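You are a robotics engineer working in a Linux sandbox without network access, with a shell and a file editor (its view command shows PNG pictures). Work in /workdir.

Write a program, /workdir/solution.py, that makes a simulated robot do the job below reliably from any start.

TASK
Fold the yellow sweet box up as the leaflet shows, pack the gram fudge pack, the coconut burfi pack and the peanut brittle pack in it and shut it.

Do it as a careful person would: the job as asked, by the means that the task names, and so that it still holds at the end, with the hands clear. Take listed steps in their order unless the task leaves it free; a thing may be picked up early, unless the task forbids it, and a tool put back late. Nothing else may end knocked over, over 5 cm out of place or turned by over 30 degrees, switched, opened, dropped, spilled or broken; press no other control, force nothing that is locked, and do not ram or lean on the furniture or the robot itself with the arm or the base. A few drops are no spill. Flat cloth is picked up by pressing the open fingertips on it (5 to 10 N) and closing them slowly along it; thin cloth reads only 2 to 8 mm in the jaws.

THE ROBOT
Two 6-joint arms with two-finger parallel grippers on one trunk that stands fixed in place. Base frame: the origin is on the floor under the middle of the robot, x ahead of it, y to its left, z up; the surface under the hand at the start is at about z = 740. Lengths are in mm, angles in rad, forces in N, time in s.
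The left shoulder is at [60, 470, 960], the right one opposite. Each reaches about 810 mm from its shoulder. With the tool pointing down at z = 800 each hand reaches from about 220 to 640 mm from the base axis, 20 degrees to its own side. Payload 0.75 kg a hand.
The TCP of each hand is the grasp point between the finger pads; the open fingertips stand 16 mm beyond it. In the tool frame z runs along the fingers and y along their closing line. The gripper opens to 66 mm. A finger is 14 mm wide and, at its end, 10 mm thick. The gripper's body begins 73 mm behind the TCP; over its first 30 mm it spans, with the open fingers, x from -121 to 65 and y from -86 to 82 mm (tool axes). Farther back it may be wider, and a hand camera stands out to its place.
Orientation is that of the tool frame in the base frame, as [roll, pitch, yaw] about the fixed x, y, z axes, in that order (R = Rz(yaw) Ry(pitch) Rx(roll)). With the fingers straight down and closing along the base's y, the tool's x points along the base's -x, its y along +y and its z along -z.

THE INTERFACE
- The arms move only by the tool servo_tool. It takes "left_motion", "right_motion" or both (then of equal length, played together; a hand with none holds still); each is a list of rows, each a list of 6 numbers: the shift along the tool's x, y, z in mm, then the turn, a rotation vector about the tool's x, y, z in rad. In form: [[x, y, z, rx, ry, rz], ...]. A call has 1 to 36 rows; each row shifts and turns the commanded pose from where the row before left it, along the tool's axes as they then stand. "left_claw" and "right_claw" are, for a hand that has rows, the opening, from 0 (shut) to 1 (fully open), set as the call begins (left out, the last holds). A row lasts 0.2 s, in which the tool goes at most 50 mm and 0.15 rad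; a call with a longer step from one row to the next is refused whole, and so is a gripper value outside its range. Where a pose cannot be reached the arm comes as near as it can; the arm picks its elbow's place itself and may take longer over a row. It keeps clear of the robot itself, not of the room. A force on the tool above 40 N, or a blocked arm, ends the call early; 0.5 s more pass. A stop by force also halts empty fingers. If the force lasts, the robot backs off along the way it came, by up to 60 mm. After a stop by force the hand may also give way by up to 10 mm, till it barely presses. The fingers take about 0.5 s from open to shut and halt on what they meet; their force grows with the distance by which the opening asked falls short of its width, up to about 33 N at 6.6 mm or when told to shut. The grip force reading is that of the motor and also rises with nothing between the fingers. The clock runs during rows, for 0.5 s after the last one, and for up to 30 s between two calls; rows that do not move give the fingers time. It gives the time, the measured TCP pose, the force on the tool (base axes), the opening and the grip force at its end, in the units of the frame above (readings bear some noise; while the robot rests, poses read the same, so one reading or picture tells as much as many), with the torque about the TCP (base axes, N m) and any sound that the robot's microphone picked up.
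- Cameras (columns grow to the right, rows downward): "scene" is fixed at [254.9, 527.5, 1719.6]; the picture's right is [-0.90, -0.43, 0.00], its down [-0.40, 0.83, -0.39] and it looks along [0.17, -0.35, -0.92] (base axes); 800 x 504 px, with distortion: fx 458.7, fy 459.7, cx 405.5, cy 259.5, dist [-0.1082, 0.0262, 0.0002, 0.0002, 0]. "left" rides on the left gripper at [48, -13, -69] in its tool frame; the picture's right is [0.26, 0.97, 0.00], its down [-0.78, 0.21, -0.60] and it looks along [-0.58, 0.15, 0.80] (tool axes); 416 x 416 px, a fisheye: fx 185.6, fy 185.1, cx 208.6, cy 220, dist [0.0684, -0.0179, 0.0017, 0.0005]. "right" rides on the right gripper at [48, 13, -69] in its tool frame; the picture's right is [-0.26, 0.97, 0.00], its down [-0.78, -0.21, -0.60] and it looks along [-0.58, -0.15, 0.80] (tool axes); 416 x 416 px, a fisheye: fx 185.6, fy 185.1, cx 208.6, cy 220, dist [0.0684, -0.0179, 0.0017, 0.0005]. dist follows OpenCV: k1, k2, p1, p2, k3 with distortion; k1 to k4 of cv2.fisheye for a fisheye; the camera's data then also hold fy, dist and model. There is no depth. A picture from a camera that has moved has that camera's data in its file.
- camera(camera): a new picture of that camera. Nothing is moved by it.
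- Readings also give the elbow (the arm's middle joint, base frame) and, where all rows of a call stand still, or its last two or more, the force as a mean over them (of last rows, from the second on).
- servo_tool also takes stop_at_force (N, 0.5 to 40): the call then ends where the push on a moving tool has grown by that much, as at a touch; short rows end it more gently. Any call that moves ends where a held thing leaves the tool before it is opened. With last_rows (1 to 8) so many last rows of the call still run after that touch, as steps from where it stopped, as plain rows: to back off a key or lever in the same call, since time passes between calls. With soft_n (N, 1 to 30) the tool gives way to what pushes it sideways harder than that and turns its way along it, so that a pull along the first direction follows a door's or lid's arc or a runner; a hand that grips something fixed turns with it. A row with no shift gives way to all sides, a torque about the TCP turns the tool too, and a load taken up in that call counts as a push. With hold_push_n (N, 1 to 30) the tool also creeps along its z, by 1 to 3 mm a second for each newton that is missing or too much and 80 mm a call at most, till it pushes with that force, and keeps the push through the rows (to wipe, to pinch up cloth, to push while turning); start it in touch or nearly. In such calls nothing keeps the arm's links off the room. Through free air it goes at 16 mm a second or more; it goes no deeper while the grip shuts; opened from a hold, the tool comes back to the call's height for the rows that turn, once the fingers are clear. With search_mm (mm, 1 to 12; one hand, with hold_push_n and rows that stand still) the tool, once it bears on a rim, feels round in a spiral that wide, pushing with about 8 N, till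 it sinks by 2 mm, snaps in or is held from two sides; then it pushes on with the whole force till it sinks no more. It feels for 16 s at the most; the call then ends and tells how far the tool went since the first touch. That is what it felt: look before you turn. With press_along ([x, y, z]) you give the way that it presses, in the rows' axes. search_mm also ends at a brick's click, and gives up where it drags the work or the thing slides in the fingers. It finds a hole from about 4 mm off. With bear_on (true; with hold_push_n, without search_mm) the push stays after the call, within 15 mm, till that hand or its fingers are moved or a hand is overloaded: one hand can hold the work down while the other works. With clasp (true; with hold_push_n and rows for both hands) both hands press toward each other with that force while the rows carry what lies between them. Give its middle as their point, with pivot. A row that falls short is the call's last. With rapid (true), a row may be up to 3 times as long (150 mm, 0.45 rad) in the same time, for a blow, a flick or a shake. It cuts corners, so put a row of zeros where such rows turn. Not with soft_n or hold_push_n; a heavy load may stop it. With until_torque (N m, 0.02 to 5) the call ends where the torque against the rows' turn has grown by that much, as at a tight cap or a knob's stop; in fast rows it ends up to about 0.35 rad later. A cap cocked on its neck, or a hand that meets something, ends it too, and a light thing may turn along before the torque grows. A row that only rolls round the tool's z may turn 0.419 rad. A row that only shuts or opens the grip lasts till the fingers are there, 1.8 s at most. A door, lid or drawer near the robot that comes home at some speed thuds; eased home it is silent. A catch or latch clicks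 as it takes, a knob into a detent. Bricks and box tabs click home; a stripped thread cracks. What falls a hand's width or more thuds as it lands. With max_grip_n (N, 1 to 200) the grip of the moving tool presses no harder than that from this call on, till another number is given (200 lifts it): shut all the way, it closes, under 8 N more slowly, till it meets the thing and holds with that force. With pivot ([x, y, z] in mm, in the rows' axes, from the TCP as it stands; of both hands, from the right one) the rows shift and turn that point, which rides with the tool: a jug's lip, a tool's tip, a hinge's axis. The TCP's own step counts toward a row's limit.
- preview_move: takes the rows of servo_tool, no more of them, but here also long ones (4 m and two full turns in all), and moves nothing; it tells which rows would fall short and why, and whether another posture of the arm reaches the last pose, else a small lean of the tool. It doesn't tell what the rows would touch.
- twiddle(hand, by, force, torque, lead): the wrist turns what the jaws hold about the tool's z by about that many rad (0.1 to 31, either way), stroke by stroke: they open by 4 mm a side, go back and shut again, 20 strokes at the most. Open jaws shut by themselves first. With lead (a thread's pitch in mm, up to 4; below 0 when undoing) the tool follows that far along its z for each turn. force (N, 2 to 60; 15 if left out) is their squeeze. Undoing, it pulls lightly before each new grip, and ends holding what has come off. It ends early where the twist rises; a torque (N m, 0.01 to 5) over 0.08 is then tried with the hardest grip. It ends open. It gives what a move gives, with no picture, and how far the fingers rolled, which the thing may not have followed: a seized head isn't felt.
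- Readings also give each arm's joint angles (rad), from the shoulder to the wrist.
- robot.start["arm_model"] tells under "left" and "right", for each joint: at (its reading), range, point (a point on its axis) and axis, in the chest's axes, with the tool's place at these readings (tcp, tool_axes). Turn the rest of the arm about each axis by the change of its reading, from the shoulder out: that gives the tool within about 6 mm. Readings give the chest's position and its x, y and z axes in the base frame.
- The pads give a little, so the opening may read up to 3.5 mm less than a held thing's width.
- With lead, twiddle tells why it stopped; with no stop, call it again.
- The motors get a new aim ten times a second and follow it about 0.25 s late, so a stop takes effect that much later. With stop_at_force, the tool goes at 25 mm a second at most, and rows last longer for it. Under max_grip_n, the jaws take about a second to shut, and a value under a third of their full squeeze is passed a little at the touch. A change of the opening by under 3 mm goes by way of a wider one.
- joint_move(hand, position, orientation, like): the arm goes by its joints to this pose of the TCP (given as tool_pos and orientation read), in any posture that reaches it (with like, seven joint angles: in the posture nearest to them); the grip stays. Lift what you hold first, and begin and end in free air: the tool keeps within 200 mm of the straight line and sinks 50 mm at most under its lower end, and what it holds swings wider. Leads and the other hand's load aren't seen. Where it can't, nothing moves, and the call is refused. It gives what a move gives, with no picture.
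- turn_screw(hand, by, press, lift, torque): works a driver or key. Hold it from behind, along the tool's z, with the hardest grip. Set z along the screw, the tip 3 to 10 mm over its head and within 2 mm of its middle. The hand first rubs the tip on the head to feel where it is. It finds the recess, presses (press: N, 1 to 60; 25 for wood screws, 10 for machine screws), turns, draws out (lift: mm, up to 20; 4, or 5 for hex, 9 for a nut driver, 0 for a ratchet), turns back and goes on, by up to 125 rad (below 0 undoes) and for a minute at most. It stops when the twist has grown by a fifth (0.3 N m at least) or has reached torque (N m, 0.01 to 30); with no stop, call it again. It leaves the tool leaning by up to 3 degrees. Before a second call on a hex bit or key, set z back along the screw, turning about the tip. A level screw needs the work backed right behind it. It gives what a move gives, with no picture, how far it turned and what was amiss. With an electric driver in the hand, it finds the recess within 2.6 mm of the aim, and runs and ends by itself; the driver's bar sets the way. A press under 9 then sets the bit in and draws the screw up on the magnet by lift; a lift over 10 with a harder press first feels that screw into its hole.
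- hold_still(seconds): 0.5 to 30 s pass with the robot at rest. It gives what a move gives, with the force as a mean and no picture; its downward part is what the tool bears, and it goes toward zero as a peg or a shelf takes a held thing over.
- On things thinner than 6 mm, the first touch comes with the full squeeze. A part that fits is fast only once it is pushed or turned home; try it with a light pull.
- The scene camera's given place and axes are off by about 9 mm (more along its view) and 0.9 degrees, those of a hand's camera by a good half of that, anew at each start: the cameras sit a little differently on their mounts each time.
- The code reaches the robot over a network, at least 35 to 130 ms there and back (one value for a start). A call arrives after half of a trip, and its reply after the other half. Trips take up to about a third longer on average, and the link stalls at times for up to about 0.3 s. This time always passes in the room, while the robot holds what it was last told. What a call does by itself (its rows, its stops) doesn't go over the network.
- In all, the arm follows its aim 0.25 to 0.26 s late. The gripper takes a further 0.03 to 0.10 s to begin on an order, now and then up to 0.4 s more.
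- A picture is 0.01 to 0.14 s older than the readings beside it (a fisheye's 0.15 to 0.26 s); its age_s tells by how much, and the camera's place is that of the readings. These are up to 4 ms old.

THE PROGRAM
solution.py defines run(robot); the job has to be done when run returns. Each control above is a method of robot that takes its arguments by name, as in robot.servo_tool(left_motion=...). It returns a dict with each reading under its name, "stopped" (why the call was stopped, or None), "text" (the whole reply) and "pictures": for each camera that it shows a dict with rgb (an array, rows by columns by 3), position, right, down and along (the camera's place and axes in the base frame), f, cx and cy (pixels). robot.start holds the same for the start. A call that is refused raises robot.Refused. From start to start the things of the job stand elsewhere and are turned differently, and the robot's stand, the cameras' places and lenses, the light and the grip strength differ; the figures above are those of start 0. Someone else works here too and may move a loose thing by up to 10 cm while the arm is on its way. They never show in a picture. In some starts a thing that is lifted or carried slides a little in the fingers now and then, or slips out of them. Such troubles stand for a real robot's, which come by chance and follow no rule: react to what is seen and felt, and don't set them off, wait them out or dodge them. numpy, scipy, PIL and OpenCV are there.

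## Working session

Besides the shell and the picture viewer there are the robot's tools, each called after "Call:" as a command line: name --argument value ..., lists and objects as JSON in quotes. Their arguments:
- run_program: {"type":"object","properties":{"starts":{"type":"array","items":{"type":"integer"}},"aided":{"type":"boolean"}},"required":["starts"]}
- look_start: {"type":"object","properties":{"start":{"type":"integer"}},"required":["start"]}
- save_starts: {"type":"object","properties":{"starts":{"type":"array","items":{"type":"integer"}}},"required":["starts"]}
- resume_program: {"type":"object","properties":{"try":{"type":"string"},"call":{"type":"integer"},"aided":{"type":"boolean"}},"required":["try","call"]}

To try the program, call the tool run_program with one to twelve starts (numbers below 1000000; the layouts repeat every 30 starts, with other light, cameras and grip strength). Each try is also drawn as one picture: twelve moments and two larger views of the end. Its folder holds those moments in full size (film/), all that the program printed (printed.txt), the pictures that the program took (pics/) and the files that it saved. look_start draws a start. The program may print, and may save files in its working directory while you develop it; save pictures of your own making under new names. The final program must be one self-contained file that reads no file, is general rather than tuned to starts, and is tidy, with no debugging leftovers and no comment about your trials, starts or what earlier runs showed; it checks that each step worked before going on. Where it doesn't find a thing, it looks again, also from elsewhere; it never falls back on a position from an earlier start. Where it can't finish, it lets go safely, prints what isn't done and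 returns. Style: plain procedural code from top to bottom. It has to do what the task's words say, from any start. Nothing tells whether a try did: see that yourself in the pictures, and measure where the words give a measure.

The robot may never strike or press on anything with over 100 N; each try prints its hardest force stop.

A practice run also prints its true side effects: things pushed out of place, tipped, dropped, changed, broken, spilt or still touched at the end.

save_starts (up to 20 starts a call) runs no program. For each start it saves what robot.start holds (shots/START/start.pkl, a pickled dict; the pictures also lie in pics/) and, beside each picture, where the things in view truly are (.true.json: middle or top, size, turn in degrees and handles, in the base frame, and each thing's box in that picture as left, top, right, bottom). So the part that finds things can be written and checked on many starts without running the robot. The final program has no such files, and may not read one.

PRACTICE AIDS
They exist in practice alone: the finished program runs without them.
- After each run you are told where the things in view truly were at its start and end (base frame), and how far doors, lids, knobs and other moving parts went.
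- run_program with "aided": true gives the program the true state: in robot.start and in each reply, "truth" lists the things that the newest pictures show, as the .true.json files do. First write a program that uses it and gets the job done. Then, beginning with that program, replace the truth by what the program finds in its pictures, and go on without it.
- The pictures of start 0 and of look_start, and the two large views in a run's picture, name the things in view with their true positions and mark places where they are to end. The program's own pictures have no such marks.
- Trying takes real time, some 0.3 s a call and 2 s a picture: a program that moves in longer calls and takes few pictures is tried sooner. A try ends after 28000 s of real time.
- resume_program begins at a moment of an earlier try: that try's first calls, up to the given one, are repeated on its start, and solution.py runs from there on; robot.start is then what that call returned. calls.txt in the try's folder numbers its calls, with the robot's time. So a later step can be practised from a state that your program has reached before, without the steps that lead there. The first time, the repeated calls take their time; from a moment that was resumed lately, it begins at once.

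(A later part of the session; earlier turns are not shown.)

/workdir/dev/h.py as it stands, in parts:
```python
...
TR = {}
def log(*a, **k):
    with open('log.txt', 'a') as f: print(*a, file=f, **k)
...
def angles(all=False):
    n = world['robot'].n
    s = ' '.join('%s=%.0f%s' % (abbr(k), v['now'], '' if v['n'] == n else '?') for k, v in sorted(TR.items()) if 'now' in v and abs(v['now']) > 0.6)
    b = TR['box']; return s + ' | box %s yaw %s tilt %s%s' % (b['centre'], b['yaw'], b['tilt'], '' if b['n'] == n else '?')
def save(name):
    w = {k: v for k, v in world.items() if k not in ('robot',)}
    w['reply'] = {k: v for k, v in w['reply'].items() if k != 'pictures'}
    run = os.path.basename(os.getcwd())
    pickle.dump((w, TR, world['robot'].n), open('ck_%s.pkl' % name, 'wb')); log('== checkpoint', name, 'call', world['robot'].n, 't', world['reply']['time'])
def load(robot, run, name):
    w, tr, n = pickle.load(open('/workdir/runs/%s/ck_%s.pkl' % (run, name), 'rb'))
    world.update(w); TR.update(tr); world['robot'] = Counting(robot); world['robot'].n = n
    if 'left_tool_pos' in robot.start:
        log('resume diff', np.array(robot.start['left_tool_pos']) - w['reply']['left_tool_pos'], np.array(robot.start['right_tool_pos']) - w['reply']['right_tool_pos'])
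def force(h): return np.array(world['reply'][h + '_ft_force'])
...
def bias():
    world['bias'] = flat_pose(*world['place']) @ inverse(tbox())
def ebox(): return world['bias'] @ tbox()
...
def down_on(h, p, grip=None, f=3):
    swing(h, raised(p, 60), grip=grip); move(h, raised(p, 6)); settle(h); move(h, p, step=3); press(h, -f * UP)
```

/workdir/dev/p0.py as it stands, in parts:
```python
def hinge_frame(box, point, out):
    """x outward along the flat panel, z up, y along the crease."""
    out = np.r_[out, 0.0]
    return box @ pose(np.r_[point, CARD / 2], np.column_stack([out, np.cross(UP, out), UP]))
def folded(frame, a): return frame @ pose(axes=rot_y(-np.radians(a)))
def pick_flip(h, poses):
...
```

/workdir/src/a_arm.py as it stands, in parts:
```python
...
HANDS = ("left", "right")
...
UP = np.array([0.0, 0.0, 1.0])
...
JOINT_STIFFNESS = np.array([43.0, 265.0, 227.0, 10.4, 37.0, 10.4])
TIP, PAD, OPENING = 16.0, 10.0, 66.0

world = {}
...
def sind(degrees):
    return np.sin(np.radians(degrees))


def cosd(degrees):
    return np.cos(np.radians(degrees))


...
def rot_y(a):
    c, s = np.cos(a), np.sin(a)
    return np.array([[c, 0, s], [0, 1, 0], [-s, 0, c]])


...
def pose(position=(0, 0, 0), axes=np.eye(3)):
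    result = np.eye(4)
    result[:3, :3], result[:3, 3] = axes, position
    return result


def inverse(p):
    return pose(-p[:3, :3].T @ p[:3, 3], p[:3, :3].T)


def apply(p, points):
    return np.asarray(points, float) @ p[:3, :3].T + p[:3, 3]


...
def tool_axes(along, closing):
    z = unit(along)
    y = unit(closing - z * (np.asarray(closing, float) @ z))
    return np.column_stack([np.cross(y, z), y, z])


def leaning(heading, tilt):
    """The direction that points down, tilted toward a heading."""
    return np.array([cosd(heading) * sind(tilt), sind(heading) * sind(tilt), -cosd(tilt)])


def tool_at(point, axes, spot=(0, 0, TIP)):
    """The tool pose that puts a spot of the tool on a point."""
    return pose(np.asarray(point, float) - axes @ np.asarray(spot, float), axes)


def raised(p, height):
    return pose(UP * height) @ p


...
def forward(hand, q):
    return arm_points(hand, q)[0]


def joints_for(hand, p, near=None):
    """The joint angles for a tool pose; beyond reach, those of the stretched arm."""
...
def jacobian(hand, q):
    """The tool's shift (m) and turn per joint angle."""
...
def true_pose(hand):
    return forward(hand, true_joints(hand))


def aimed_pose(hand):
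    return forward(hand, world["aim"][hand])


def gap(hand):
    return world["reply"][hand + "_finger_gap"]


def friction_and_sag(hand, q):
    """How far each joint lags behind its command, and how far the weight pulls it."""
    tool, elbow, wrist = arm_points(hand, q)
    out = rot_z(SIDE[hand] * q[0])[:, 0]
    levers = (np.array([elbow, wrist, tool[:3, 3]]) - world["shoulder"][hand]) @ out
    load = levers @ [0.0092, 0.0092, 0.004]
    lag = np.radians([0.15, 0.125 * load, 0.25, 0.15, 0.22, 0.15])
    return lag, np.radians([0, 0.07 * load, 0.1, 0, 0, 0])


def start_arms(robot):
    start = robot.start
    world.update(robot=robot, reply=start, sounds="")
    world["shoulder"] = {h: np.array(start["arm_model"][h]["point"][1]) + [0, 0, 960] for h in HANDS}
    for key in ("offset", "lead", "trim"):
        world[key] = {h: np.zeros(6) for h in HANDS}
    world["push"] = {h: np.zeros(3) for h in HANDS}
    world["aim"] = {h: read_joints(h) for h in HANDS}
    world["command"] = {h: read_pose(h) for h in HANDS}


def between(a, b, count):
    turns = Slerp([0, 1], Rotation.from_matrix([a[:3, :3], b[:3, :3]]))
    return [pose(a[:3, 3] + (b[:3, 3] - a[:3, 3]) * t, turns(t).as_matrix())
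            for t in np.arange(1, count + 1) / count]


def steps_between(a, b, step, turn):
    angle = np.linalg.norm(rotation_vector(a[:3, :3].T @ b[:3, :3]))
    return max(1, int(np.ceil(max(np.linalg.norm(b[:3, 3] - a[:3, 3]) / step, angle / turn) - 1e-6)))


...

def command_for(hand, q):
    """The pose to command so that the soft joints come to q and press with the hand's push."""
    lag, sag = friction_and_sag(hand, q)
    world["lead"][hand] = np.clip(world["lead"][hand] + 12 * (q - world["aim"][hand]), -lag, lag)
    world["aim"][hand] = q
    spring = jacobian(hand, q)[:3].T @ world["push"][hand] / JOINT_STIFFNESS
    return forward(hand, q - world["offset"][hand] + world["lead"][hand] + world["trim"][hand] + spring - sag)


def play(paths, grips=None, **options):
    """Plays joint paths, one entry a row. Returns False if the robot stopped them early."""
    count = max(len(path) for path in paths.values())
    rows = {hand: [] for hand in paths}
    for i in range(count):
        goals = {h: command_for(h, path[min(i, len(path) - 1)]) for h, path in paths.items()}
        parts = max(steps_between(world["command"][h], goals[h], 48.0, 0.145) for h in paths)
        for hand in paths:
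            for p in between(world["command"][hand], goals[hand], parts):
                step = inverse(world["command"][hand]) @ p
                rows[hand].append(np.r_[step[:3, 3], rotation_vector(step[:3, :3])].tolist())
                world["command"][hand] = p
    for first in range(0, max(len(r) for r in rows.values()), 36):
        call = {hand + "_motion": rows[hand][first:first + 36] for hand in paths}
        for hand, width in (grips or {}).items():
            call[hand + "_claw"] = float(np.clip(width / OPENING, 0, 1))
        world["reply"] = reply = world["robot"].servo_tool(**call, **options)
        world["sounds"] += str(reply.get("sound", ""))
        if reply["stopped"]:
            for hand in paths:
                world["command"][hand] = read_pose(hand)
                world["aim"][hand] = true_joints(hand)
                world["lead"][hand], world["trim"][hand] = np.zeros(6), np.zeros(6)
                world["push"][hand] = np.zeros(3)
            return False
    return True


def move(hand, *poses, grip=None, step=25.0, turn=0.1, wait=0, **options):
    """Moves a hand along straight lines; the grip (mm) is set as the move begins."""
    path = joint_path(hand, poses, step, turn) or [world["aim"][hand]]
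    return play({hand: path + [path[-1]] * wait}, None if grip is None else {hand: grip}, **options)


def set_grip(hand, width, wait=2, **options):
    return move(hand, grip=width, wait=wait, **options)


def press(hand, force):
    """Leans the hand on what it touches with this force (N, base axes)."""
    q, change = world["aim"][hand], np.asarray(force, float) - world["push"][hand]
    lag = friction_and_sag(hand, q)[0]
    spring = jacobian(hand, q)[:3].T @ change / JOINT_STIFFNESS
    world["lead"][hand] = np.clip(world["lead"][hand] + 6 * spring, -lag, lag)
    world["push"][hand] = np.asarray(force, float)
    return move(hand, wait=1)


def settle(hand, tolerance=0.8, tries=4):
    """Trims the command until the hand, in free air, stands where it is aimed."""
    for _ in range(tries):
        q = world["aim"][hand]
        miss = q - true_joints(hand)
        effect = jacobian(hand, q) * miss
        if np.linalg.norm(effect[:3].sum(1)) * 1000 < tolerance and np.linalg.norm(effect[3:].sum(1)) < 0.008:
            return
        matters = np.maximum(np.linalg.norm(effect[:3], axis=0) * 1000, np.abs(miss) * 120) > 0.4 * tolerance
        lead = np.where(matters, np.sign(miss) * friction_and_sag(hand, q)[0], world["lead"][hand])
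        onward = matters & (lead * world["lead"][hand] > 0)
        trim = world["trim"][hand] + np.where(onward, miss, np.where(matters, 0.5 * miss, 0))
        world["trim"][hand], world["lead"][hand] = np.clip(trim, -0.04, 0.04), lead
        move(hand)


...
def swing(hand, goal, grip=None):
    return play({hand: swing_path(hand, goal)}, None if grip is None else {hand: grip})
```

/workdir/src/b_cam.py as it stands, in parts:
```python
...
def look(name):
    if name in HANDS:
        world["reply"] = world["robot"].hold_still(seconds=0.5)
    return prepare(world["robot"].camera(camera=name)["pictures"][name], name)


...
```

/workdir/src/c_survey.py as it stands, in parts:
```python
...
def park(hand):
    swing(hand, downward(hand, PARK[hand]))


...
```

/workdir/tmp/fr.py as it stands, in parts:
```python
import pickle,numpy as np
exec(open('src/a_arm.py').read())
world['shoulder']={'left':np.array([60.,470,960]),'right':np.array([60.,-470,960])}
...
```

```bash
cd /workdir; python3 - <<'E'
import re
s=open('src/a_arm.py').read()
s=s.replace("""    lag = np.radians([0.15, 0.125 * load, 0.25, 0.15, 0.22, 0.15])
    return lag, np.radians([0, 0.07 * load, 0.1, 0, 0, 0])""","""    return JOINT_LAG, np.radians([0, 0.2 * load - 0.95, 0.1, 0, 0, 0])""")
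s=s.replace("TIP, PAD,","JOINT_LAG = np.radians([0.15, 1.1, 0.27, 0.15, 0.22, 0.15])\nTIP, PAD,")
s=s.replace("""    world["push"] = {h: np.zeros(3) for h in HANDS}
""","""    world["push"] = {h: np.zeros(3) for h in HANDS}
    world["spot"] = {h: np.zeros(3) for h in HANDS}
""")
s=s.replace("""def command_for(hand, q):""","""def spring_for(hand, q, force):
    \"\"\"How far the joints give way when the hand presses with this force at its spot of contact.\"\"\"
    lever = forward(hand, q)[:3, :3] @ world["spot"][hand] / 1000
    return jacobian(hand, q).T @ np.r_[force, np.cross(lever, force)] / JOINT_STIFFNESS


def command_for(hand, q):""")
s=s.replace("""    spring = jacobian(hand, q)[:3].T @ world["push"][hand] / JOINT_STIFFNESS
""","""    spring = spring_for(hand, q, world["push"][hand])
""")
a=s.index("def press("); b=s.index("def settle(")
s=s[:a]+'''def press(hand, force, spot=None):
    """Leans the hand on what it touches with this force (N, base axes) at a spot of the tool."""
    q, before = world["aim"][hand], world["push"][hand]
    if spot is not None:
        world["spot"][hand] = np.asarray(spot, float)
    change = np.asarray(force, float) - before
    world["lead"][hand] = np.clip(world["lead"][hand] + 6 * spring_for(hand, q, change), -JOINT_LAG, JOINT_LAG)
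    world["push"][hand] = np.asarray(force, float)
    return play({hand: [q]}, parts=int(np.linalg.norm(change) / 4) + 2)


'''+s[b:]
s=s.replace("def play(paths, grips=None, **options):","def play(paths, grips=None, parts=1, **options):")
s=s.replace("""        parts = max(steps_between(world["command"][h], goals[h], 48.0, 0.145) for h in paths)
        for hand in paths:
            for p in between(world["command"][hand], goals[hand], parts):""","""        pieces = max(parts, *(steps_between(world["command"][h], goals[h], 48.0, 0.145) for h in paths))
        for hand in paths:
            for p in between(world["command"][hand], goals[hand], pieces):""")
open('src/a_arm.py','w').write(s)
h=open('dev/h.py').read()
h=h.replace("world.update(w); TR.update(tr);","world.update(w); world.setdefault('spot', {h: np.zeros(3) for h in HANDS}); TR.update(tr);")
open('dev/h.py','w').write(h)
E
cat > dev/e11.py <<'E'
def p1(h, name, point, out, L, g, N=15, sq=5, drag=0.5, top=50):
    frame = hinge_frame(ebox(), point, out)
    def st(tag):
        P = inverse(frame) @ true_pose(h); c = apply(P, [(0, k * gap(h) / 2, 16) for k in (-1, 1)]); c = c[np.argsort(c[:, 0])]
        now = inverse(frame) @ hinge_frame(ebox(), point, out)
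        log(tag, 'A', c[0, ::2] + [0, .8], 'B', c[1, ::2] + [0, .8], gap(h), world['reply'][h + '_grasp_force'], force(h), TR[name]['now'], now[:2, 3])
    def T(x, z, tilt, gp): return tool_at((x, 0, z - 0.8), rot_y(np.radians(tilt)) @ tool_axes(-UP, (1, 0, 0)), (0, gp / 2, 16))
    F = pick_flip(h, [frame @ T(L, 0, a, g) for a in (0, -50)]); sg = F[1, 1]
    world['spot'][h] = np.array([0, sg * (g / 2 + 5), 16])
    down_on(h, frame @ T(L + 5, 0.5, 3, g) @ F, grip=g, f=5)
    move(h, frame @ T(L - 7, 0.5, 3, g) @ F, step=2); st('touch')
    x = L - 7
    move(h, frame @ T(x, 0.5, 1.6, g) @ F)
    inward = -frame[:3, 0]
    press(h, -N * UP + 0.4 * N * inward * (drag > 0), spot=(0, -sg * (g / 2 + 5), 16)); st('press')
    set_grip(h, g - 7, max_grip_n=sq, wait=4); st('shut')
    piv = frame @ pose((x - g - 9, 0, 0)); T0 = inverse(piv) @ aimed_pose(h)
    last = 0
    for a in (6, 15, 25, 35, top):
        move(h, *[folded(piv @ pose((-drag * b, 0, 0)), b) @ T0 for b in np.arange(last + 1, a + 0.1, 1 if a < 20 else 1.5)]); st(a); last = a
        if TR[name]['now'] < a / 2 - 2: break
    else:
        move(h, folded(piv @ pose((-drag * top, 0, 0)), 25) @ T0, turn=0.06); st('back')
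    press(h, (0, 0, 0))
    move(h, raised(aimed_pose(h), 2), grip=66, max_grip_n=200)
    move(h, aimed_pose(h) @ pose((0, 0, -30)), raised(aimed_pose(h) @ pose((0, 0, -30)), 40)); log('free', angles())
def run(robot):
    load(robot, '010_start0', 'cal'); look('scene'); bias()
    h = 'left'
    for name, s, Y, drag in (('left back ear', -1, 92, 0.4), ('left front ear', -1, -92, 0), ('right back ear', 1, 92, 0.4)):
        p1(h, name, (s * 94.1, Y), (s, 0), 57.2, 58, drag=drag); park(h); look('scene'); log(angles())
    save('p1')
E
./b dev/p0.py dev/e11.py
```

```text
(no output)
```

Call:
resume_program --try "010_start0" --call 46 --aided true

```text
start 0: the program ran to its end; ended at 187 s after 59 calls; force stops 0; side effects: none; picture: runs/019_start0/film.png
truly, at the start (base frame, mm): yellow sweet box middle [347.0, 310.0, 741.0], turned -107.0 degrees; gram fudge pack middle [419.0, -28.0, 753.0], turned -109.0 degrees; yellow sweet box inside top [351.0, 309.0, 742.0], turned -107.0 degrees; coconut burfi pack middle [489.0, -54.0, 753.0], turned -114.0 degrees; peanut brittle pack middle [559.0, -81.0, 753.0], turned -110.0 degrees; yellow sweet box back wall middle [440.0, 282.0, 741.0], turned to -0.0 degrees (shut 90.0, open 0.0); yellow sweet box front wall middle [254.0, 338.0, 741.0], turned to 0.0 degrees (shut 90.0, open 0.0); yellow sweet box left outer wall middle [385.0, 438.0, 741.0], turned to -0.0 degrees (shut 90.0, open 0.0); yellow sweet box left back ear middle [474.0, 399.0, 741.0], turned to 0.0 degrees (shut 90.0, open 0.0); yellow sweet box left front ear middle [290.0, 454.0, 741.0], turned to -0.0 degrees (shut 90.0, open 0.0); yellow sweet box left wall top middle [397.0, 476.0, 741.0], turned to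 0.0 degrees (shut 90.0, open 0.0); yellow sweet box right outer wall middle [309.0, 182.0, 741.0], turned to 0.0 degrees (shut 90.0, open 0.0); yellow sweet box right back ear middle [404.0, 166.0, 741.0], turned to 0.0 degrees (shut 90.0, open 0.0); yellow sweet box right front ear middle [220.0, 221.0, 741.0], turned to -0.0 degrees (shut 90.0, open 0.0); yellow sweet box left inner wall middle [408.0, 512.0, 741.0], turned to 0.0 degrees (shut 90.0, open 0.0); yellow sweet box lid middle [532.0, 255.0, 741.0], turned to -0.0 degrees (shut 90.0, open 0.0)
truly, at the end (base frame, mm): yellow sweet box middle [363.0, 334.0, 741.0], turned -107.0 degrees; gram fudge pack middle [419.0, -28.0, 753.0], turned -109.0 degrees; yellow sweet box inside top [367.0, 333.0, 743.0], turned -107.0 degrees; coconut burfi pack middle [489.0, -54.0, 753.0], turned -114.0 degrees; peanut brittle pack middle [559.0, -81.0, 753.0], turned -110.0 degrees; yellow sweet box left front ear middle [307.0, 479.0, 742.0], turned to 0.9 degrees (shut 90.0, open 0.0); orange t-shirt middle [339.0, 862.0, 778.0]; yellow sweet box left inner wall middle [426.0, 535.0, 741.0], turned to 0.0 degrees (shut 90.0, open 0.0); yellow sweet box left wall top middle [414.0, 499.0, 741.0], turned to 0.0 degrees (shut 90.0, open 0.0); small steel tray middle [489.0, -54.0, 744.0], turned -111.0 degrees; yellow sweet box left outer wall middle [403.0, 461.0, 741.0], turned to -0.0 degrees (shut 90.0, open 0.0); yellow sweet box front wall middle [270.0, 363.0, 741.0], turned to 0.0 degrees (shut 90.0, open 0.0); blue plastic basin middle [445.0, 857.0, 765.0], turned -90.0 degrees; yellow sweet box left back ear middle [491.0, 422.0, 741.0], turned to 0.3 degrees (shut 90.0, open 0.0); yellow sweet box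 right inner wall middle [300.0, 132.0, 741.0], turned to 0.0 degrees (shut 90.0, open 0.0); checked towel middle [543.0, 865.0, 769.0]
truly, parts that move: yellow sweet box back wall turns from 90 (shut) to 0 (open) degrees: -0 at the start, -0.1 to 0.1 on the way, -0 at the end; yellow sweet box front wall turns from 90 (shut) to 0 (open) degrees: 0 at the start, 0 to 0 on the way, 0 at the end; yellow sweet box left outer wall turns from 90 (shut) to 0 (open) degrees: -0 at the start, -0 to -0 on the way, -0 at the end; yellow sweet box left back ear turns from 90 (shut) to 0 (open) degrees: 0 at the start, 0 to 0.3 on the way, 0.3 at the end; yellow sweet box left front ear turns from 90 (shut) to 0 (open) degrees: -0 at the start, -0 to 1.2 on the way, 0.9 at the end; yellow sweet box left wall top turns from 90 (shut) to 0 (open) degrees: 0 at the start, 0 to 0 on the way, 0 at the end; yellow sweet box right outer wall turns from 90 (shut) to 0 (open) degrees: 0 at the start, 0 to 0 on the way, 0 at the end; yellow sweet box right back ear turns from 90 (shut) to 0 (open) degrees: 0 at the start, 0 to 48.9 on the way, 18.7 at the end
```

```bash
cd /workdir; ./lastlog
```

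```text
## /workdir/runs/019_start0
resume diff [-0.2  0.3  0.3] [-0.3  0.5  0.2]
touch A [-3.5  4.5] B [55.1  1.1] 58.7 1.4 [ 9.   2.2 -1.2] 0.0 [-2.2  0.4]
press A [-16.    2.7] B [43.7  0.6] 59.8 5.9 [ 8.3 16.2 18.2] 0.0 [-13.2   2.2]
shut A [-16.9   2.5] B [42.5  0.4] 59.5 4.8 [ 6.7 16.1 18.8] 0.0 [-14.5   2.9]
6 A [-37.7   2.9] B [13.7  4.6] 51.4 0.1 [10.2 -0.5  2.7] 0.2 [-41.7   2.9]
free  | box [335.0, 278.0, 741.0] yaw -106.0 tilt 0
 | box [335.0, 278.0, 741.0] yaw -106.0 tilt 0
touch A [-7.5  3.5] B [50.7  0.6] 58.3 1.9 [2.9 3.9 3.1] 0.0 [-6.7  1.2]
press A [-8.3  2. ] B [49.4  0.7] 57.7 0.0 [-0.4  1.1 25.7] 0.3 [-7.7  0.9]
shut A [-8.2  1.9] B [49.2  0.6] 57.4 6.2 [ 2.3 -0.2 26.9] 0.3 [-8.6  0.7]
6 A [-6.1  3.3] B [45.1  7.3] 51.4 0.0 [ 0.2  1.7 -4.2] 1.2 [-8.9  1.6]
15 A [-7.   3.5] B [42.7 15.3] 51.1 0.1 [-4.7  3.8 14.2] 1.2 [-8.9  1.6]
free lfe=1 | box [334.0, 268.0, 741.0] yaw -105.0 tilt 0
lfe=1 | box [334.0, 268.0, 741.0] yaw -105.0 tilt 0
touch A [-6.5  4.7] B [51.7  1.3] 58.3 1.1 [  6.6 -11.5  -2.9] 0.0 [-6.1 -0.6]
press A [-15.    2.9] B [44.6  0.8] 59.7 7.6 [ -7.7 -15.6  16.2] 0.0 [-13.3   2.6]
shut A [-16.9   2.9] B [43.6  0.8] 60.6 7.4 [ -4.9 -17.9  17.5] 0.0 [-14.2   2.4]
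6 A [-41.   3.] B [16.9  4.6] 58.0 4.1 [  5.4 -11.    6.8] 3.8 [-39.7   8. ]
15 A [-49.3   3.5] B [ 7.2 13. ] 57.3 2.9 [ 4.8 -9.5  7.9] 12.4 [-49.3   9.6]
25 A [-54.3   4.9] B [-0.9 23.1] 56.5 3.1 [ 2.8 -7.5  9. ] 22.9 [-53.9   8.3]
35 A [-56.5   5.7] B [-7.7 31.9] 55.5 4.9 [ 1.5 -9.2 22.6] 33.3 [-55.7   7.8]
50 A [-61.5   7.7] B [-21.3  43.7] 54.1 3.8 [  2.1 -10.3  25.9] 48.9 [-58.6   7. ]
back A [-65.2   5.9] B [-13.8  23.3] 54.3 3.1 [-6.1  0.   7.3] 21.4 [-67.1   7.8]
  STOP 101 stopped in row 4 (left hand): the held thing left the tool; the commanded pose is now the measured one
free lfe=1? rbe=19 | box [363.0, 334.0, 741.0] yaw -107.0 tilt 0
lfe=1 rbe=19? | box [363.0, 334.0, 741.0] yaw -107.0 tilt 0
== checkpoint p1 call 105 t 186.7
```

```bash
cd /workdir; cat > dev/e12.py <<'E'
def run(robot):
    load(robot, '019_start0', 'p1'); h = 'left'; name = 'right back ear'
    set_grip(h, 24, max_grip_n=200)
    frame = hinge_frame(ebox(), (94.1, 92), (1, 0)); L = 57.2; now = 18.7; depth = 18
    R = tool_axes((-1, 0, 0), (0, 0, 1)); T = tool_at((L - depth, 0, 0), R)
    T = T @ pick_flip(h, [folded(frame, a) @ T for a in (45, 90, 140)])
    for a in (45, 90, 140): log(joints_for(h, folded(frame, a) @ T), (forward(h, joints_for(h, folded(frame, a) @ T)) - folded(frame, a) @ T)[:3, 3])
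    g0 = 24; a0 = 45
    edge = folded(frame, now) @ pose((L, 0, 0)) @ pose(axes=rot_y(-np.radians(a0 - now))) @ pose((-L, 0, g0 / 2 - 5))
    swing(h, raised(edge @ pose((35, 0, 0)) @ T, 50), grip=g0); move(h, edge @ pose((25, 0, 0)) @ T); settle(h)
    move(h, edge @ pose((6, 0, 0)) @ T, step=8); log('in', (true_pose(h) - aimed_pose(h))[:3, 3], force(h), angles())
    up = lambda a: raised(folded(frame, a) @ T, 1.5)
    move(h, up(a0), step=5); log('up', angles())
    set_grip(h, 0); look(h); log('shut', gap(h), world['reply'][h + '_grasp_force'], force(h), angles())
    last = 45
    for top in (70, 90, 115, 140):
        move(h, *[up(b) for b in np.arange(last + 5, top + 1, 5)]); log(top, (true_pose(h) - aimed_pose(h))[:3, 3], force(h), angles())
        last = 45 if top < 100 else 60 if top < 120 else 80
        move(h, *[up(b) for b in np.arange(top - 5, last - 1, -5)])
        set_grip(h, 50); log('  open', angles()); 
        if top < 140: set_grip(h, 0)
    move(h, aimed_pose(h) @ pose((0, 0, -50))); look(h); log('free', angles())
    world['reply'] = world['robot'].hold_still(seconds=30); look(h); log('free', angles())
    park(h); look('scene'); save('p2')
E
./b dev/p0.py dev/e12.py
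```

```text
(no output)
```

Call:
resume_program --try "019_start0" --call 105 --aided true

```text
start 0: the program ran to its end; ended at 273 s after 35 calls; force stops 0; side effects: none; picture: runs/020_start0/film.png
truly, at the start (base frame, mm): yellow sweet box middle [347.0, 310.0, 741.0], turned -107.0 degrees; gram fudge pack middle [419.0, -28.0, 753.0], turned -109.0 degrees; yellow sweet box inside top [351.0, 309.0, 742.0], turned -107.0 degrees; coconut burfi pack middle [489.0, -54.0, 753.0], turned -114.0 degrees; peanut brittle pack middle [559.0, -81.0, 753.0], turned -110.0 degrees; yellow sweet box back wall middle [440.0, 282.0, 741.0], turned to -0.0 degrees (shut 90.0, open 0.0); yellow sweet box front wall middle [254.0, 338.0, 741.0], turned to 0.0 degrees (shut 90.0, open 0.0); yellow sweet box left outer wall middle [385.0, 438.0, 741.0], turned to -0.0 degrees (shut 90.0, open 0.0); yellow sweet box left back ear middle [474.0, 399.0, 741.0], turned to 0.0 degrees (shut 90.0, open 0.0); yellow sweet box left front ear middle [290.0, 454.0, 741.0], turned to -0.0 degrees (shut 90.0, open 0.0); yellow sweet box left wall top middle [397.0, 476.0, 741.0], turned to 0.0 degrees (shut 90.0, open 0.0); yellow sweet box right outer wall middle [309.0, 182.0, 741.0], turned to 0.0 degrees (shut 90.0, open 0.0); yellow sweet box right back ear middle [404.0, 166.0, 741.0], turned to 0.0 degrees (shut 90.0, open 0.0); yellow sweet box right front ear middle [220.0, 221.0, 741.0], turned to -0.0 degrees (shut 90.0, open 0.0); yellow sweet box left inner wall middle [408.0, 512.0, 741.0], turned to 0.0 degrees (shut 90.0, open 0.0); yellow sweet box lid middle [532.0, 255.0, 741.0], turned to -0.0 degrees (shut 90.0, open 0.0)
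truly, at the end (base frame, mm): yellow sweet box middle [358.0, 323.0, 741.0], turned -106.0 degrees; gram fudge pack middle [419.0, -28.0, 753.0], turned -109.0 degrees; yellow sweet box inside top [361.0, 322.0, 742.0], turned -106.0 degrees; coconut burfi pack middle [489.0, -54.0, 753.0], turned -114.0 degrees; peanut brittle pack middle [559.0, -81.0, 753.0], turned -110.0 degrees; yellow sweet box left front ear middle [299.0, 467.0, 741.0], turned to 0.5 degrees (shut 90.0, open 0.0); yellow sweet box left inner wall middle [416.0, 526.0, 741.0], turned to 0.0 degrees (shut 90.0, open 0.0); yellow sweet box left wall top middle [405.0, 489.0, 741.0], turned to 0.0 degrees (shut 90.0, open 0.0); orange t-shirt middle [339.0, 862.0, 778.0]; yellow sweet box left outer wall middle [395.0, 451.0, 741.0], turned to 0.0 degrees (shut 90.0, open 0.0); small steel tray middle [489.0, -54.0, 744.0], turned -111.0 degrees; yellow sweet box front wall middle [264.0, 350.0, 741.0], turned to 0.0 degrees (shut 90.0, open 0.0); blue plastic basin middle [445.0, 857.0, 765.0], turned -90.0 degrees; yellow sweet box left back ear middle [484.0, 413.0, 741.0], turned to 0.3 degrees (shut 90.0, open 0.0); yellow sweet box right inner wall middle [299.0, 120.0, 741.0], turned to -0.0 degrees (shut 90.0, open 0.0); yellow sweet box right wall top middle [310.0, 157.0, 741.0], turned to -0.0 degrees (shut 90.0, open 0.0)
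truly, parts that move: yellow sweet box back wall turns from 90 (shut) to 0 (open) degrees: -0 at the start, -0 to -0 on the way, -0 at the end; yellow sweet box front wall turns from 90 (shut) to 0 (open) degrees: 0 at the start, 0 to 0 on the way, 0 at the end; yellow sweet box left outer wall turns from 90 (shut) to 0 (open) degrees: -0 at the start, -0 to -0 on the way, 0 at the end; yellow sweet box left back ear turns from 90 (shut) to 0 (open) degrees: 0 at the start, 0 to 0.4 on the way, 0.3 at the end; yellow sweet box left front ear turns from 90 (shut) to 0 (open) degrees: -0 at the start, -0 to 0.5 on the way, 0.5 at the end; yellow sweet box left wall top turns from 90 (shut) to 0 (open) degrees: 0 at the start, 0 to 0 on the way, 0 at the end; yellow sweet box right outer wall turns from 90 (shut) to 0 (open) degrees: 0 at the start, 0 to 0 on the way, 0 at the end; yellow sweet box right back ear turns from 90 (shut) to 0 (open) degrees: 0 at the start, 0 to 12 on the way, 2.1 at the end
```

```bash
cd /workdir; ./lastlog
```

```text
## /workdir/runs/020_start0
resume diff [-17.8 -22.9 -17. ] [0.1 0.1 0.2]
[ 0.9  1.   1.2 -0.6  1.6  0.8] [ 0. -0.  0.]
[ 0.6  0.6  1.7 -0.   0.9  0.4] [-0.  0.  0.]
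[ 0.2  0.7  1.8  1.   1.1 -0.8] [-0. -0.  0.]
in [  4.7 -19.5  15.4] [  9.6 -15.1  -6. ] rbe=2 | box [358.0, 323.0, 741.0] yaw -106.0 tilt 0
up rbe=2 | box [358.0, 323.0, 741.0] yaw -106.0 tilt 0
shut 0.1 25.6 [ 6.8 -9.  -4.9] rbe=2 | box [358.0, 323.0, 741.0] yaw -106.0 tilt 0
70 [  0.7 -15.5  13.4] [ 7.7 -8.8 -4. ] rbe=2 | box [358.0, 323.0, 741.0] yaw -106.0 tilt 0
  open rbe=2 | box [358.0, 323.0, 741.0] yaw -106.0 tilt 0
90 [ -3.2 -13.5  10.6] [ 9.1 -6.9 -5.2] rbe=2 | box [358.0, 323.0, 741.0] yaw -106.0 tilt 0
  open rbe=2 | box [358.0, 323.0, 741.0] yaw -106.0 tilt 0
115 [-10.9 -13.2   5.1] [ 1.  -0.5  2.8] rbe=2 | box [358.0, 323.0, 741.0] yaw -106.0 tilt 0
  open rbe=2 | box [358.0, 323.0, 741.0] yaw -106.0 tilt 0
140 [-17.5 -14.9   2. ] [-7.   0.6  4.1] rbe=2 | box [358.0, 323.0, 741.0] yaw -106.0 tilt 0
  open rbe=2 | box [358.0, 323.0, 741.0] yaw -106.0 tilt 0
free rbe=2 | box [358.0, 323.0, 741.0] yaw -106.0 tilt 0
free rbe=2 | box [358.0, 323.0, 741.0] yaw -106.0 tilt 0
== checkpoint p2 call 140 t 273.1
```

```bash
cd /workdir; cat > dev/e13.py <<'E'
def hold_pose(h, point, tilt):
    out = np.asarray(point) - world['shoulder'][h]; head = np.degrees(np.arctan2(out[1], out[0]))
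    R = tool_axes(leaning(head, tilt), np.cross(UP, out))
    return R, np.array([7.0, 0, 16]) if (R[:, 0] @ UP) < 0 else np.array([-7.0, 0, 16])
def run(robot):
    load(robot, '010_start0', 'cal'); look('scene'); bias()
    pt = apply(ebox(), (215, 20, 1.6)); R, spot = hold_pose('right', pt, 35); world['spot']['right'] = spot
    log(joints_for('right', tool_at(pt, R, spot)), spot)
    down_on('right', tool_at(pt, R, spot), grip=66, f=15); log('hold', apply(inverse(ebox()) @ true_pose('right'), spot), force('right'))
    h = 'left'; name = 'left back ear'; L = 57.2
    frame = hinge_frame(ebox(), (-94.1, 92), (-1, 0))
    R = tool_axes(-UP, (1, 0, 0)); T = lambda x, z: frame @ tool_at((x, 0, z - 0.8), R, (0, -10, 16))
    F = pick_flip(h, [T(0, 0)]); world['spot'][h] = np.array([0, 0, 16.])
    down_on(h, T(L + 5, 0.3) @ F, grip=0, f=2)
    press(h, -2 * UP - 4 * frame[:3, 0]); move(h, T(L - 2, 0.3) @ F, step=2); log('touch', apply(inverse(frame) @ true_pose(h), (0, 0, 16)), angles())
    world['push'][h] = -4 * frame[:3, 0]
    move(h, *[T((L - 2) * cosd(a), (L - 2) * sind(a)) @ F for a in range(2, 41, 2)]); log(40, apply(inverse(frame) @ true_pose(h), (0, 0, 16)), angles())
    world['push'][h] = np.zeros(3)
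    for x, z in ((12, 30), (-3, 30), (-15, 30), (-30, 25), (-35, 12), (-35, 4)):
        move(h, T(max(x, -3), 30) @ F, T(x, z) @ F, step=4); a = TR[name]['now']
        if z < 20: move(h, T(x - 10, z) @ F, step=4); a = TR[name]['now']
        move(h, T(x, 30) @ F, T(60, 30) @ F, step=10); log(x, z, 'peak', a, 'rest', TR[name]['now'], angles())
    world['reply'] = world['robot'].hold_still(seconds=30); look(h); log('free', TR[name]['now'], angles())
E
./b dev/p0.py dev/e13.py
```

```text
(no output)
```

Call:
resume_program --try "010_start0" --call 46 --aided true

```text
start 0: the program ran to its end; ended at 187 s after 37 calls; force stops 0; side effects: sweet box right inner is still touched; picture: runs/021_start0/film.png
truly, at the start (base frame, mm): yellow sweet box middle [347.0, 310.0, 741.0], turned -107.0 degrees; gram fudge pack middle [419.0, -28.0, 753.0], turned -109.0 degrees; yellow sweet box inside top [351.0, 309.0, 742.0], turned -107.0 degrees; coconut burfi pack middle [489.0, -54.0, 753.0], turned -114.0 degrees; peanut brittle pack middle [559.0, -81.0, 753.0], turned -110.0 degrees; yellow sweet box back wall middle [440.0, 282.0, 741.0], turned to -0.0 degrees (shut 90.0, open 0.0); yellow sweet box front wall middle [254.0, 338.0, 741.0], turned to 0.0 degrees (shut 90.0, open 0.0); yellow sweet box left outer wall middle [385.0, 438.0, 741.0], turned to -0.0 degrees (shut 90.0, open 0.0); yellow sweet box left back ear middle [474.0, 399.0, 741.0], turned to 0.0 degrees (shut 90.0, open 0.0); yellow sweet box left front ear middle [290.0, 454.0, 741.0], turned to -0.0 degrees (shut 90.0, open 0.0); yellow sweet box left wall top middle [397.0, 476.0, 741.0], turned to 0.0 degrees (shut 90.0, open 0.0); yellow sweet box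 right outer wall middle [309.0, 182.0, 741.0], turned to 0.0 degrees (shut 90.0, open 0.0); yellow sweet box right back ear middle [404.0, 166.0, 741.0], turned to 0.0 degrees (shut 90.0, open 0.0); yellow sweet box right front ear middle [220.0, 221.0, 741.0], turned to -0.0 degrees (shut 90.0, open 0.0); yellow sweet box left inner wall middle [408.0, 512.0, 741.0], turned to 0.0 degrees (shut 90.0, open 0.0); yellow sweet box lid middle [532.0, 255.0, 741.0], turned to -0.0 degrees (shut 90.0, open 0.0)
truly, at the end (base frame, mm): yellow sweet box middle [348.0, 305.0, 741.0], turned -108.0 degrees; gram fudge pack middle [419.0, -28.0, 753.0], turned -109.0 degrees; yellow sweet box inside top [352.0, 303.0, 743.0], turned -108.0 degrees; coconut burfi pack middle [489.0, -54.0, 753.0], turned -114.0 degrees; peanut brittle pack middle [559.0, -81.0, 753.0], turned -110.0 degrees; yellow sweet box right inner wall middle [285.0, 103.0, 741.0], turned to 0.6 degrees (shut 90.0, open 0.0); yellow sweet box right wall top middle [296.0, 140.0, 741.0], turned to -0.5 degrees (shut 90.0, open 0.0); yellow sweet box left back ear middle [476.0, 390.0, 751.0], turned to 20.4 degrees (shut 90.0, open 0.0); yellow sweet box right outer wall middle [308.0, 177.0, 741.0], turned to -0.0 degrees (shut 90.0, open 0.0); yellow sweet box left wall top middle [401.0, 469.0, 741.0], turned to -0.0 degrees (shut 90.0, open 0.0); yellow sweet box left outer wall middle [389.0, 432.0, 741.0], turned to 0.0 degrees (shut 90.0, open 0.0); yellow sweet box left inner wall middle [412.0, 506.0, 741.0], turned to -0.0 degrees (shut 90.0, open 0.0); yellow sweet box right back ear middle [403.0, 160.0, 741.0], turned to 0.0 degrees (shut 90.0, open 0.0); yellow sweet box left lid wing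 middle [568.0, 355.0, 741.0], turned to 0.1 degrees (shut 90.0, open 0.0); yellow sweet box right front ear middle [220.0, 218.0, 741.0], turned to -0.0 degrees (shut 90.0, open 0.0); yellow sweet box back wall middle [441.0, 275.0, 741.0], turned to 0.0 degrees (shut 90.0, open 0.0)
truly, parts that move: yellow sweet box back wall turns from 90 (shut) to 0 (open) degrees: -0 at the start, -0 to 0.1 on the way, 0 at the end; yellow sweet box front wall turns from 90 (shut) to 0 (open) degrees: 0 at the start, 0 to 0 on the way, -0 at the end; yellow sweet box left outer wall turns from 90 (shut) to 0 (open) degrees: -0 at the start, -0 to -0 on the way, 0 at the end; yellow sweet box left back ear turns from 90 (shut) to 0 (open) degrees: 0 at the start, 0 to 49.5 on the way, 20.4 at the end; yellow sweet box left front ear turns from 90 (shut) to 0 (open) degrees: -0 at the start, -0 to -0 on the way, -0 at the end; yellow sweet box left wall top turns from 90 (shut) to 0 (open) degrees: 0 at the start, 0 to 0 on the way, -0 at the end; yellow sweet box right outer wall turns from 90 (shut) to 0 (open) degrees: 0 at the start, 0 to 0 on the way, -0 at the end; yellow sweet box right back ear turns from 90 (shut) to 0 (open) degrees: 0 at the start, 0 to 0 on the way, 0 at the end
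```

```bash
cd /workdir; ./lastlog
```

```text
## /workdir/runs/021_start0
resume diff [-0.2  0.3  0.3] [-0.3  0.5  0.2]
[ 1.2  0.9  1.4 -0.   0.3 -0. ] [ 7.  0. 16.]
hold [216.   19.3   2. ] [ 6.7 13.  16.3]
touch [62.5 -2.  -0.3]  | box [347.0, 306.0, 741.0] yaw -107.0 tilt 0
40 [41.6 -5.1 42.5] lbe=49 | box [348.0, 305.0, 741.0] yaw -108.0 tilt 0
12 30 peak 20.5 rest 20.5 lbe=20 | box [348.0, 305.0, 741.0] yaw -108.0 tilt 0
-3 30 peak 20.5 rest 20.5 lbe=20 | box [348.0, 305.0, 741.0] yaw -108.0 tilt 0
-15 30 peak 20.5 rest 20.5 lbe=20 | box [348.0, 305.0, 741.0] yaw -108.0 tilt 0
-30 25 peak 20.5 rest 20.5 lbe=20 | box [348.0, 305.0, 741.0] yaw -108.0 tilt 0
-35 12 peak 20.5 rest 20.5 lbe=20 | box [348.0, 305.0, 741.0] yaw -108.0 tilt 0
-35 4 peak 20.5 rest 20.5 lbe=20 | box [348.0, 305.0, 741.0] yaw -108.0 tilt 0
free 20.4 lbe=20 | box [348.0, 305.0, 741.0] yaw -108.0 tilt 0
```

```bash
cd /workdir; python3 - <<'E'
s=open('dev/e13.py').read()
a=s.index("    for x, z in"); b=s.index("    world['reply'] = ")
s=s[:a]+'''    move(h, T(70, 40) @ F, T(70, 8) @ F)
    for path in ([(45, 8), (30, 25)], [(30, 20), (10, 25)], [(20, 25), (-3, 25)], [(-15, 25)], [(0, 25), (-30, 25)], [(0, 25), (-30, 25), (-42, 12)], [(0, 25), (-30, 25), (-42, 12), (-45, 2)]):
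        move(h, *[T(x, z) @ F for x, z in path], step=4); a = TR[name]['now']
        move(h, T(path[-1][0], 30) @ F, T(70, 30) @ F, T(70, path[0][1]) @ F, step=10); log(path[-1], 'peak', a, 'rest', TR[name]['now'], angles())
'''+s[b:]
open('dev/e13.py','w').write(s)
E
./b dev/p0.py dev/e13.py
```

```text
(no output)
```

Call:
resume_program --try "010_start0" --call 46 --aided true

```text
start 0: the program ran to its end; ended at 198 s after 36 calls; force stops 0; side effects: sweet box right inner is still touched; picture: runs/022_start0/film.png
truly, at the start (base frame, mm): yellow sweet box middle [347.0, 310.0, 741.0], turned -107.0 degrees; gram fudge pack middle [419.0, -28.0, 753.0], turned -109.0 degrees; yellow sweet box inside top [351.0, 309.0, 742.0], turned -107.0 degrees; coconut burfi pack middle [489.0, -54.0, 753.0], turned -114.0 degrees; peanut brittle pack middle [559.0, -81.0, 753.0], turned -110.0 degrees; yellow sweet box back wall middle [440.0, 282.0, 741.0], turned to -0.0 degrees (shut 90.0, open 0.0); yellow sweet box front wall middle [254.0, 338.0, 741.0], turned to 0.0 degrees (shut 90.0, open 0.0); yellow sweet box left outer wall middle [385.0, 438.0, 741.0], turned to -0.0 degrees (shut 90.0, open 0.0); yellow sweet box left back ear middle [474.0, 399.0, 741.0], turned to 0.0 degrees (shut 90.0, open 0.0); yellow sweet box left front ear middle [290.0, 454.0, 741.0], turned to -0.0 degrees (shut 90.0, open 0.0); yellow sweet box left wall top middle [397.0, 476.0, 741.0], turned to 0.0 degrees (shut 90.0, open 0.0); yellow sweet box right outer wall middle [309.0, 182.0, 741.0], turned to 0.0 degrees (shut 90.0, open 0.0); yellow sweet box right back ear middle [404.0, 166.0, 741.0], turned to 0.0 degrees (shut 90.0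, open 0.0); yellow sweet box right front ear middle [220.0, 221.0, 741.0], turned to -0.0 degrees (shut 90.0, open 0.0); yellow sweet box left inner wall middle [408.0, 512.0, 741.0], turned to 0.0 degrees (shut 90.0, open 0.0); yellow sweet box lid middle [532.0, 255.0, 741.0], turned to -0.0 degrees (shut 90.0, open 0.0)
truly, at the end (base frame, mm): yellow sweet box middle [350.0, 303.0, 741.0], turned -108.0 degrees; gram fudge pack middle [419.0, -28.0, 753.0], turned -109.0 degrees; yellow sweet box inside top [354.0, 301.0, 743.0], turned -108.0 degrees; coconut burfi pack middle [489.0, -54.0, 753.0], turned -114.0 degrees; peanut brittle pack middle [559.0, -81.0, 753.0], turned -110.0 degrees; yellow sweet box right inner wall middle [284.0, 102.0, 741.0], turned to 0.6 degrees (shut 90.0, open 0.0); yellow sweet box right wall top middle [296.0, 139.0, 741.0], turned to -0.6 degrees (shut 90.0, open 0.0); yellow sweet box left back ear middle [470.0, 360.0, 769.0], turned to 95.2 degrees (shut 90.0, open 0.0); yellow sweet box right outer wall middle [309.0, 176.0, 741.0], turned to -0.0 degrees (shut 90.0, open 0.0); yellow sweet box left wall top middle [404.0, 467.0, 741.0], turned to -0.1 degrees (shut 90.0, open 0.0); yellow sweet box left inner wall middle [416.0, 503.0, 742.0], turned to -0.0 degrees (shut 90.0, open 0.0); yellow sweet box left outer wall middle [392.0, 430.0, 741.0], turned to 0.2 degrees (shut 90.0, open 0.0); yellow sweet box right back ear middle [404.0, 157.0, 741.0], turned to 0.2 degrees (shut 90.0, open 0.0); yellow sweet box left lid wing middle [571.0, 351.0, 741.0], turned to 0.1 degrees (shut 90.0, open 0.0); yellow sweet box right front ear middle [221.0, 217.0, 741.0], turned to 0.2 degrees (shut 90.0, open 0.0); yellow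 sweet box back wall middle [443.0, 272.0, 741.0], turned to 0.0 degrees (shut 90.0, open 0.0)
truly, parts that move: yellow sweet box back wall turns from 90 (shut) to 0 (open) degrees: -0 at the start, -0 to 0.1 on the way, 0 at the end; yellow sweet box front wall turns from 90 (shut) to 0 (open) degrees: 0 at the start, 0 to 0 on the way, 0 at the end; yellow sweet box left outer wall turns from 90 (shut) to 0 (open) degrees: -0 at the start, -0 to 0.2 on the way, 0.2 at the end; yellow sweet box left back ear turns from 90 (shut) to 0 (open) degrees: 0 at the start, 0 to 172 on the way, 95.2 at the end; yellow sweet box left front ear turns from 90 (shut) to 0 (open) degrees: -0 at the start, -0 to -0 on the way, -0 at the end; yellow sweet box left wall top turns from 90 (shut) to 0 (open) degrees: 0 at the start, -0.1 to 0 on the way, -0.1 at the end; yellow sweet box right outer wall turns from 90 (shut) to 0 (open) degrees: 0 at the start, 0 to 0 on the way, -0 at the end; yellow sweet box right back ear turns from 90 (shut) to 0 (open) degrees: 0 at the start, 0 to 0.2 on the way, 0.2 at the end
```

```bash
cd /workdir; ./lastlog
```

```text
## /workdir/runs/022_start0
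resume diff [-0.2  0.3  0.3] [-0.3  0.5  0.2]
[ 1.2  0.9  1.4 -0.   0.3 -0. ] [ 7.  0. 16.]
hold [215.4  19.5   2.1] [ 4.6 10.6 15. ]
touch [62.4 -5.3 -0.1]  | box [346.0, 305.0, 741.0] yaw -107.0 tilt 0
40 [41.8 -7.3 42.3] lbe=49 | box [347.0, 304.0, 741.0] yaw -107.0 tilt 0
(30, 25) peak 44.6 rest 21.3 lbe=21 | box [347.0, 304.0, 741.0] yaw -107.0 tilt 0
(10, 25) peak 69.9 rest 33.6 lbe=34 | box [349.0, 303.0, 741.0] yaw -108.0 tilt 0
(-3, 25) peak 85.7 rest 41.6 lbe=42 | box [350.0, 303.0, 741.0] yaw -108.0 tilt 0
(-15, 25) peak 92.1 rest 46.8 lbe=47 | box [350.0, 303.0, 741.0] yaw -108.0 tilt 0
(-30, 25) peak 130.6 rest 66.0 lbe=66 | box [350.0, 303.0, 741.0] yaw -108.0 tilt 0
(-42, 12) peak 171.1 rest 81.9 lbe=82 | box [350.0, 303.0, 741.0] yaw -108.0 tilt 0
(-45, 2) peak 172.0 rest 95.2 lbe=95 | box [351.0, 303.0, 741.0] yaw -108.0 tilt 0
free 95.2 lbe=95 | box [350.0, 303.0, 741.0] yaw -108.0 tilt 0
```

```bash
cd /workdir; python3 - <<'E'
s=open('dev/e13.py').read()
a=s.index("    for path in"); b=s.index("    world['reply'] = ")
s=s[:a]+'''    move(h, T(45, 8) @ F, T(25, 25) @ F, step=4)
    for x, t in ((-3, 0), (-3, 0), (-3, 0), (-3, 10), (-3, 30), (-3, 90), (-20, 0), (-20, 30)):
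        move(h, T(x, 25) @ F, step=6); a = TR[name]['now']
        for k in range(0, t, 30): world['reply'] = world['robot'].hold_still(seconds=min(t, 30))
        b = TR[name]['now']
        move(h, T(45, 20) @ F, step=10); log(x, t, 'peak', a, b, 'rest', TR[name]['now'])
'''+s[b:]
open('dev/e14.py','w').write(s)
E
./b dev/p0.py dev/e14.py
```

```text
(no output)
```

Call:
resume_program --try "010_start0" --call 46 --aided true

```text
start 0: the program ran to its end; ended at 343 s after 47 calls; force stops 0; side effects: sweet box right inner is still touched; picture: runs/023_start0/film.png
truly, at the start (base frame, mm): yellow sweet box middle [347.0, 310.0, 741.0], turned -107.0 degrees; gram fudge pack middle [419.0, -28.0, 753.0], turned -109.0 degrees; yellow sweet box inside top [351.0, 309.0, 742.0], turned -107.0 degrees; coconut burfi pack middle [489.0, -54.0, 753.0], turned -114.0 degrees; peanut brittle pack middle [559.0, -81.0, 753.0], turned -110.0 degrees; yellow sweet box back wall middle [440.0, 282.0, 741.0], turned to -0.0 degrees (shut 90.0, open 0.0); yellow sweet box front wall middle [254.0, 338.0, 741.0], turned to 0.0 degrees (shut 90.0, open 0.0); yellow sweet box left outer wall middle [385.0, 438.0, 741.0], turned to -0.0 degrees (shut 90.0, open 0.0); yellow sweet box left back ear middle [474.0, 399.0, 741.0], turned to 0.0 degrees (shut 90.0, open 0.0); yellow sweet box left front ear middle [290.0, 454.0, 741.0], turned to -0.0 degrees (shut 90.0, open 0.0); yellow sweet box left wall top middle [397.0, 476.0, 741.0], turned to 0.0 degrees (shut 90.0, open 0.0); yellow sweet box right outer wall middle [309.0, 182.0, 741.0], turned to 0.0 degrees (shut 90.0, open 0.0); yellow sweet box right back ear middle [404.0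, 166.0, 741.0], turned to 0.0 degrees (shut 90.0, open 0.0); yellow sweet box right front ear middle [220.0, 221.0, 741.0], turned to -0.0 degrees (shut 90.0, open 0.0); yellow sweet box left inner wall middle [408.0, 512.0, 741.0], turned to 0.0 degrees (shut 90.0, open 0.0); yellow sweet box lid middle [532.0, 255.0, 741.0], turned to -0.0 degrees (shut 90.0, open 0.0)
truly, at the end (base frame, mm): yellow sweet box middle [348.0, 304.0, 741.0], turned -108.0 degrees; gram fudge pack middle [419.0, -28.0, 753.0], turned -109.0 degrees; yellow sweet box inside top [352.0, 303.0, 743.0], turned -108.0 degrees; coconut burfi pack middle [489.0, -54.0, 753.0], turned -114.0 degrees; peanut brittle pack middle [559.0, -81.0, 753.0], turned -110.0 degrees; yellow sweet box right inner wall middle [284.0, 103.0, 741.0], turned to 0.6 degrees (shut 90.0, open 0.0); yellow sweet box left back ear middle [471.0, 374.0, 767.0], turned to 68.6 degrees (shut 90.0, open 0.0); yellow sweet box right wall top middle [296.0, 139.0, 741.0], turned to -0.5 degrees (shut 90.0, open 0.0); yellow sweet box right outer wall middle [308.0, 176.0, 741.0], turned to -0.0 degrees (shut 90.0, open 0.0); yellow sweet box left wall top middle [400.0, 468.0, 741.0], turned to -0.0 degrees (shut 90.0, open 0.0); yellow sweet box left outer wall middle [388.0, 431.0, 741.0], turned to 0.0 degrees (shut 90.0, open 0.0); yellow sweet box left inner wall middle [412.0, 505.0, 741.0], turned to -0.0 degrees (shut 90.0, open 0.0); yellow sweet box left lid wing middle [568.0, 355.0, 741.0], turned to 0.0 degrees (shut 90.0, open 0.0); yellow sweet box right back ear middle [403.0, 159.0, 741.0], turned to 0.3 degrees (shut 90.0, open 0.0); yellow sweet box right front ear middle [220.0, 217.0, 741.0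], turned to 0.3 degrees (shut 90.0, open 0.0); yellow sweet box back wall middle [441.0, 274.0, 741.0], turned to 0.0 degrees (shut 90.0, open 0.0)
truly, parts that move: yellow sweet box back wall turns from 90 (shut) to 0 (open) degrees: -0 at the start, -0 to 0.4 on the way, 0 at the end; yellow sweet box front wall turns from 90 (shut) to 0 (open) degrees: 0 at the start, 0 to 0 on the way, 0 at the end; yellow sweet box left outer wall turns from 90 (shut) to 0 (open) degrees: -0 at the start, -0 to -0 on the way, 0 at the end; yellow sweet box left back ear turns from 90 (shut) to 0 (open) degrees: 0 at the start, 0 to 116.5 on the way, 68.6 at the end; yellow sweet box left front ear turns from 90 (shut) to 0 (open) degrees: -0 at the start, -0 to -0 on the way, -0 at the end; yellow sweet box left wall top turns from 90 (shut) to 0 (open) degrees: 0 at the start, 0 to 0 on the way, -0 at the end; yellow sweet box right outer wall turns from 90 (shut) to 0 (open) degrees: 0 at the start, 0 to 0.5 on the way, -0 at the end; yellow sweet box right back ear turns from 90 (shut) to 0 (open) degrees: 0 at the start, 0 to 0.3 on the way, 0.3 at the end
```

```bash
cd /workdir; ./lastlog
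```

```text
## /workdir/runs/023_start0
resume diff [-0.2  0.3  0.3] [-0.3  0.5  0.2]
[ 1.2  0.9  1.4 -0.   0.3 -0. ] [ 7.  0. 16.]
hold [216.6  21.7   2.1] [ 4.3 10.4 15.1]
touch [62.  -3.1  0.2]  | box [347.0, 305.0, 741.0] yaw -107.0 tilt 0
40 [40.4 -5.5 43.1] lbe=50 | box [348.0, 305.0, 741.0] yaw -107.0 tilt 0
-3 0 peak 86.8 86.8 rest 41.5
-3 0 peak 86.3 86.3 rest 43.5
-3 0 peak 85.3 85.3 rest 44.6
-3 10 peak 87.4 88.0 rest 50.6
-3 30 peak 87.9 87.8 rest 50.8
-3 90 peak 85.9 85.8 rest 50.8
-20 0 peak 114.2 114.2 rest 56.5
-20 30 peak 113.3 116.5 rest 68.6
free 68.6 lbe=69 | box [348.0, 304.0, 741.0] yaw -108.0 tilt 0
```

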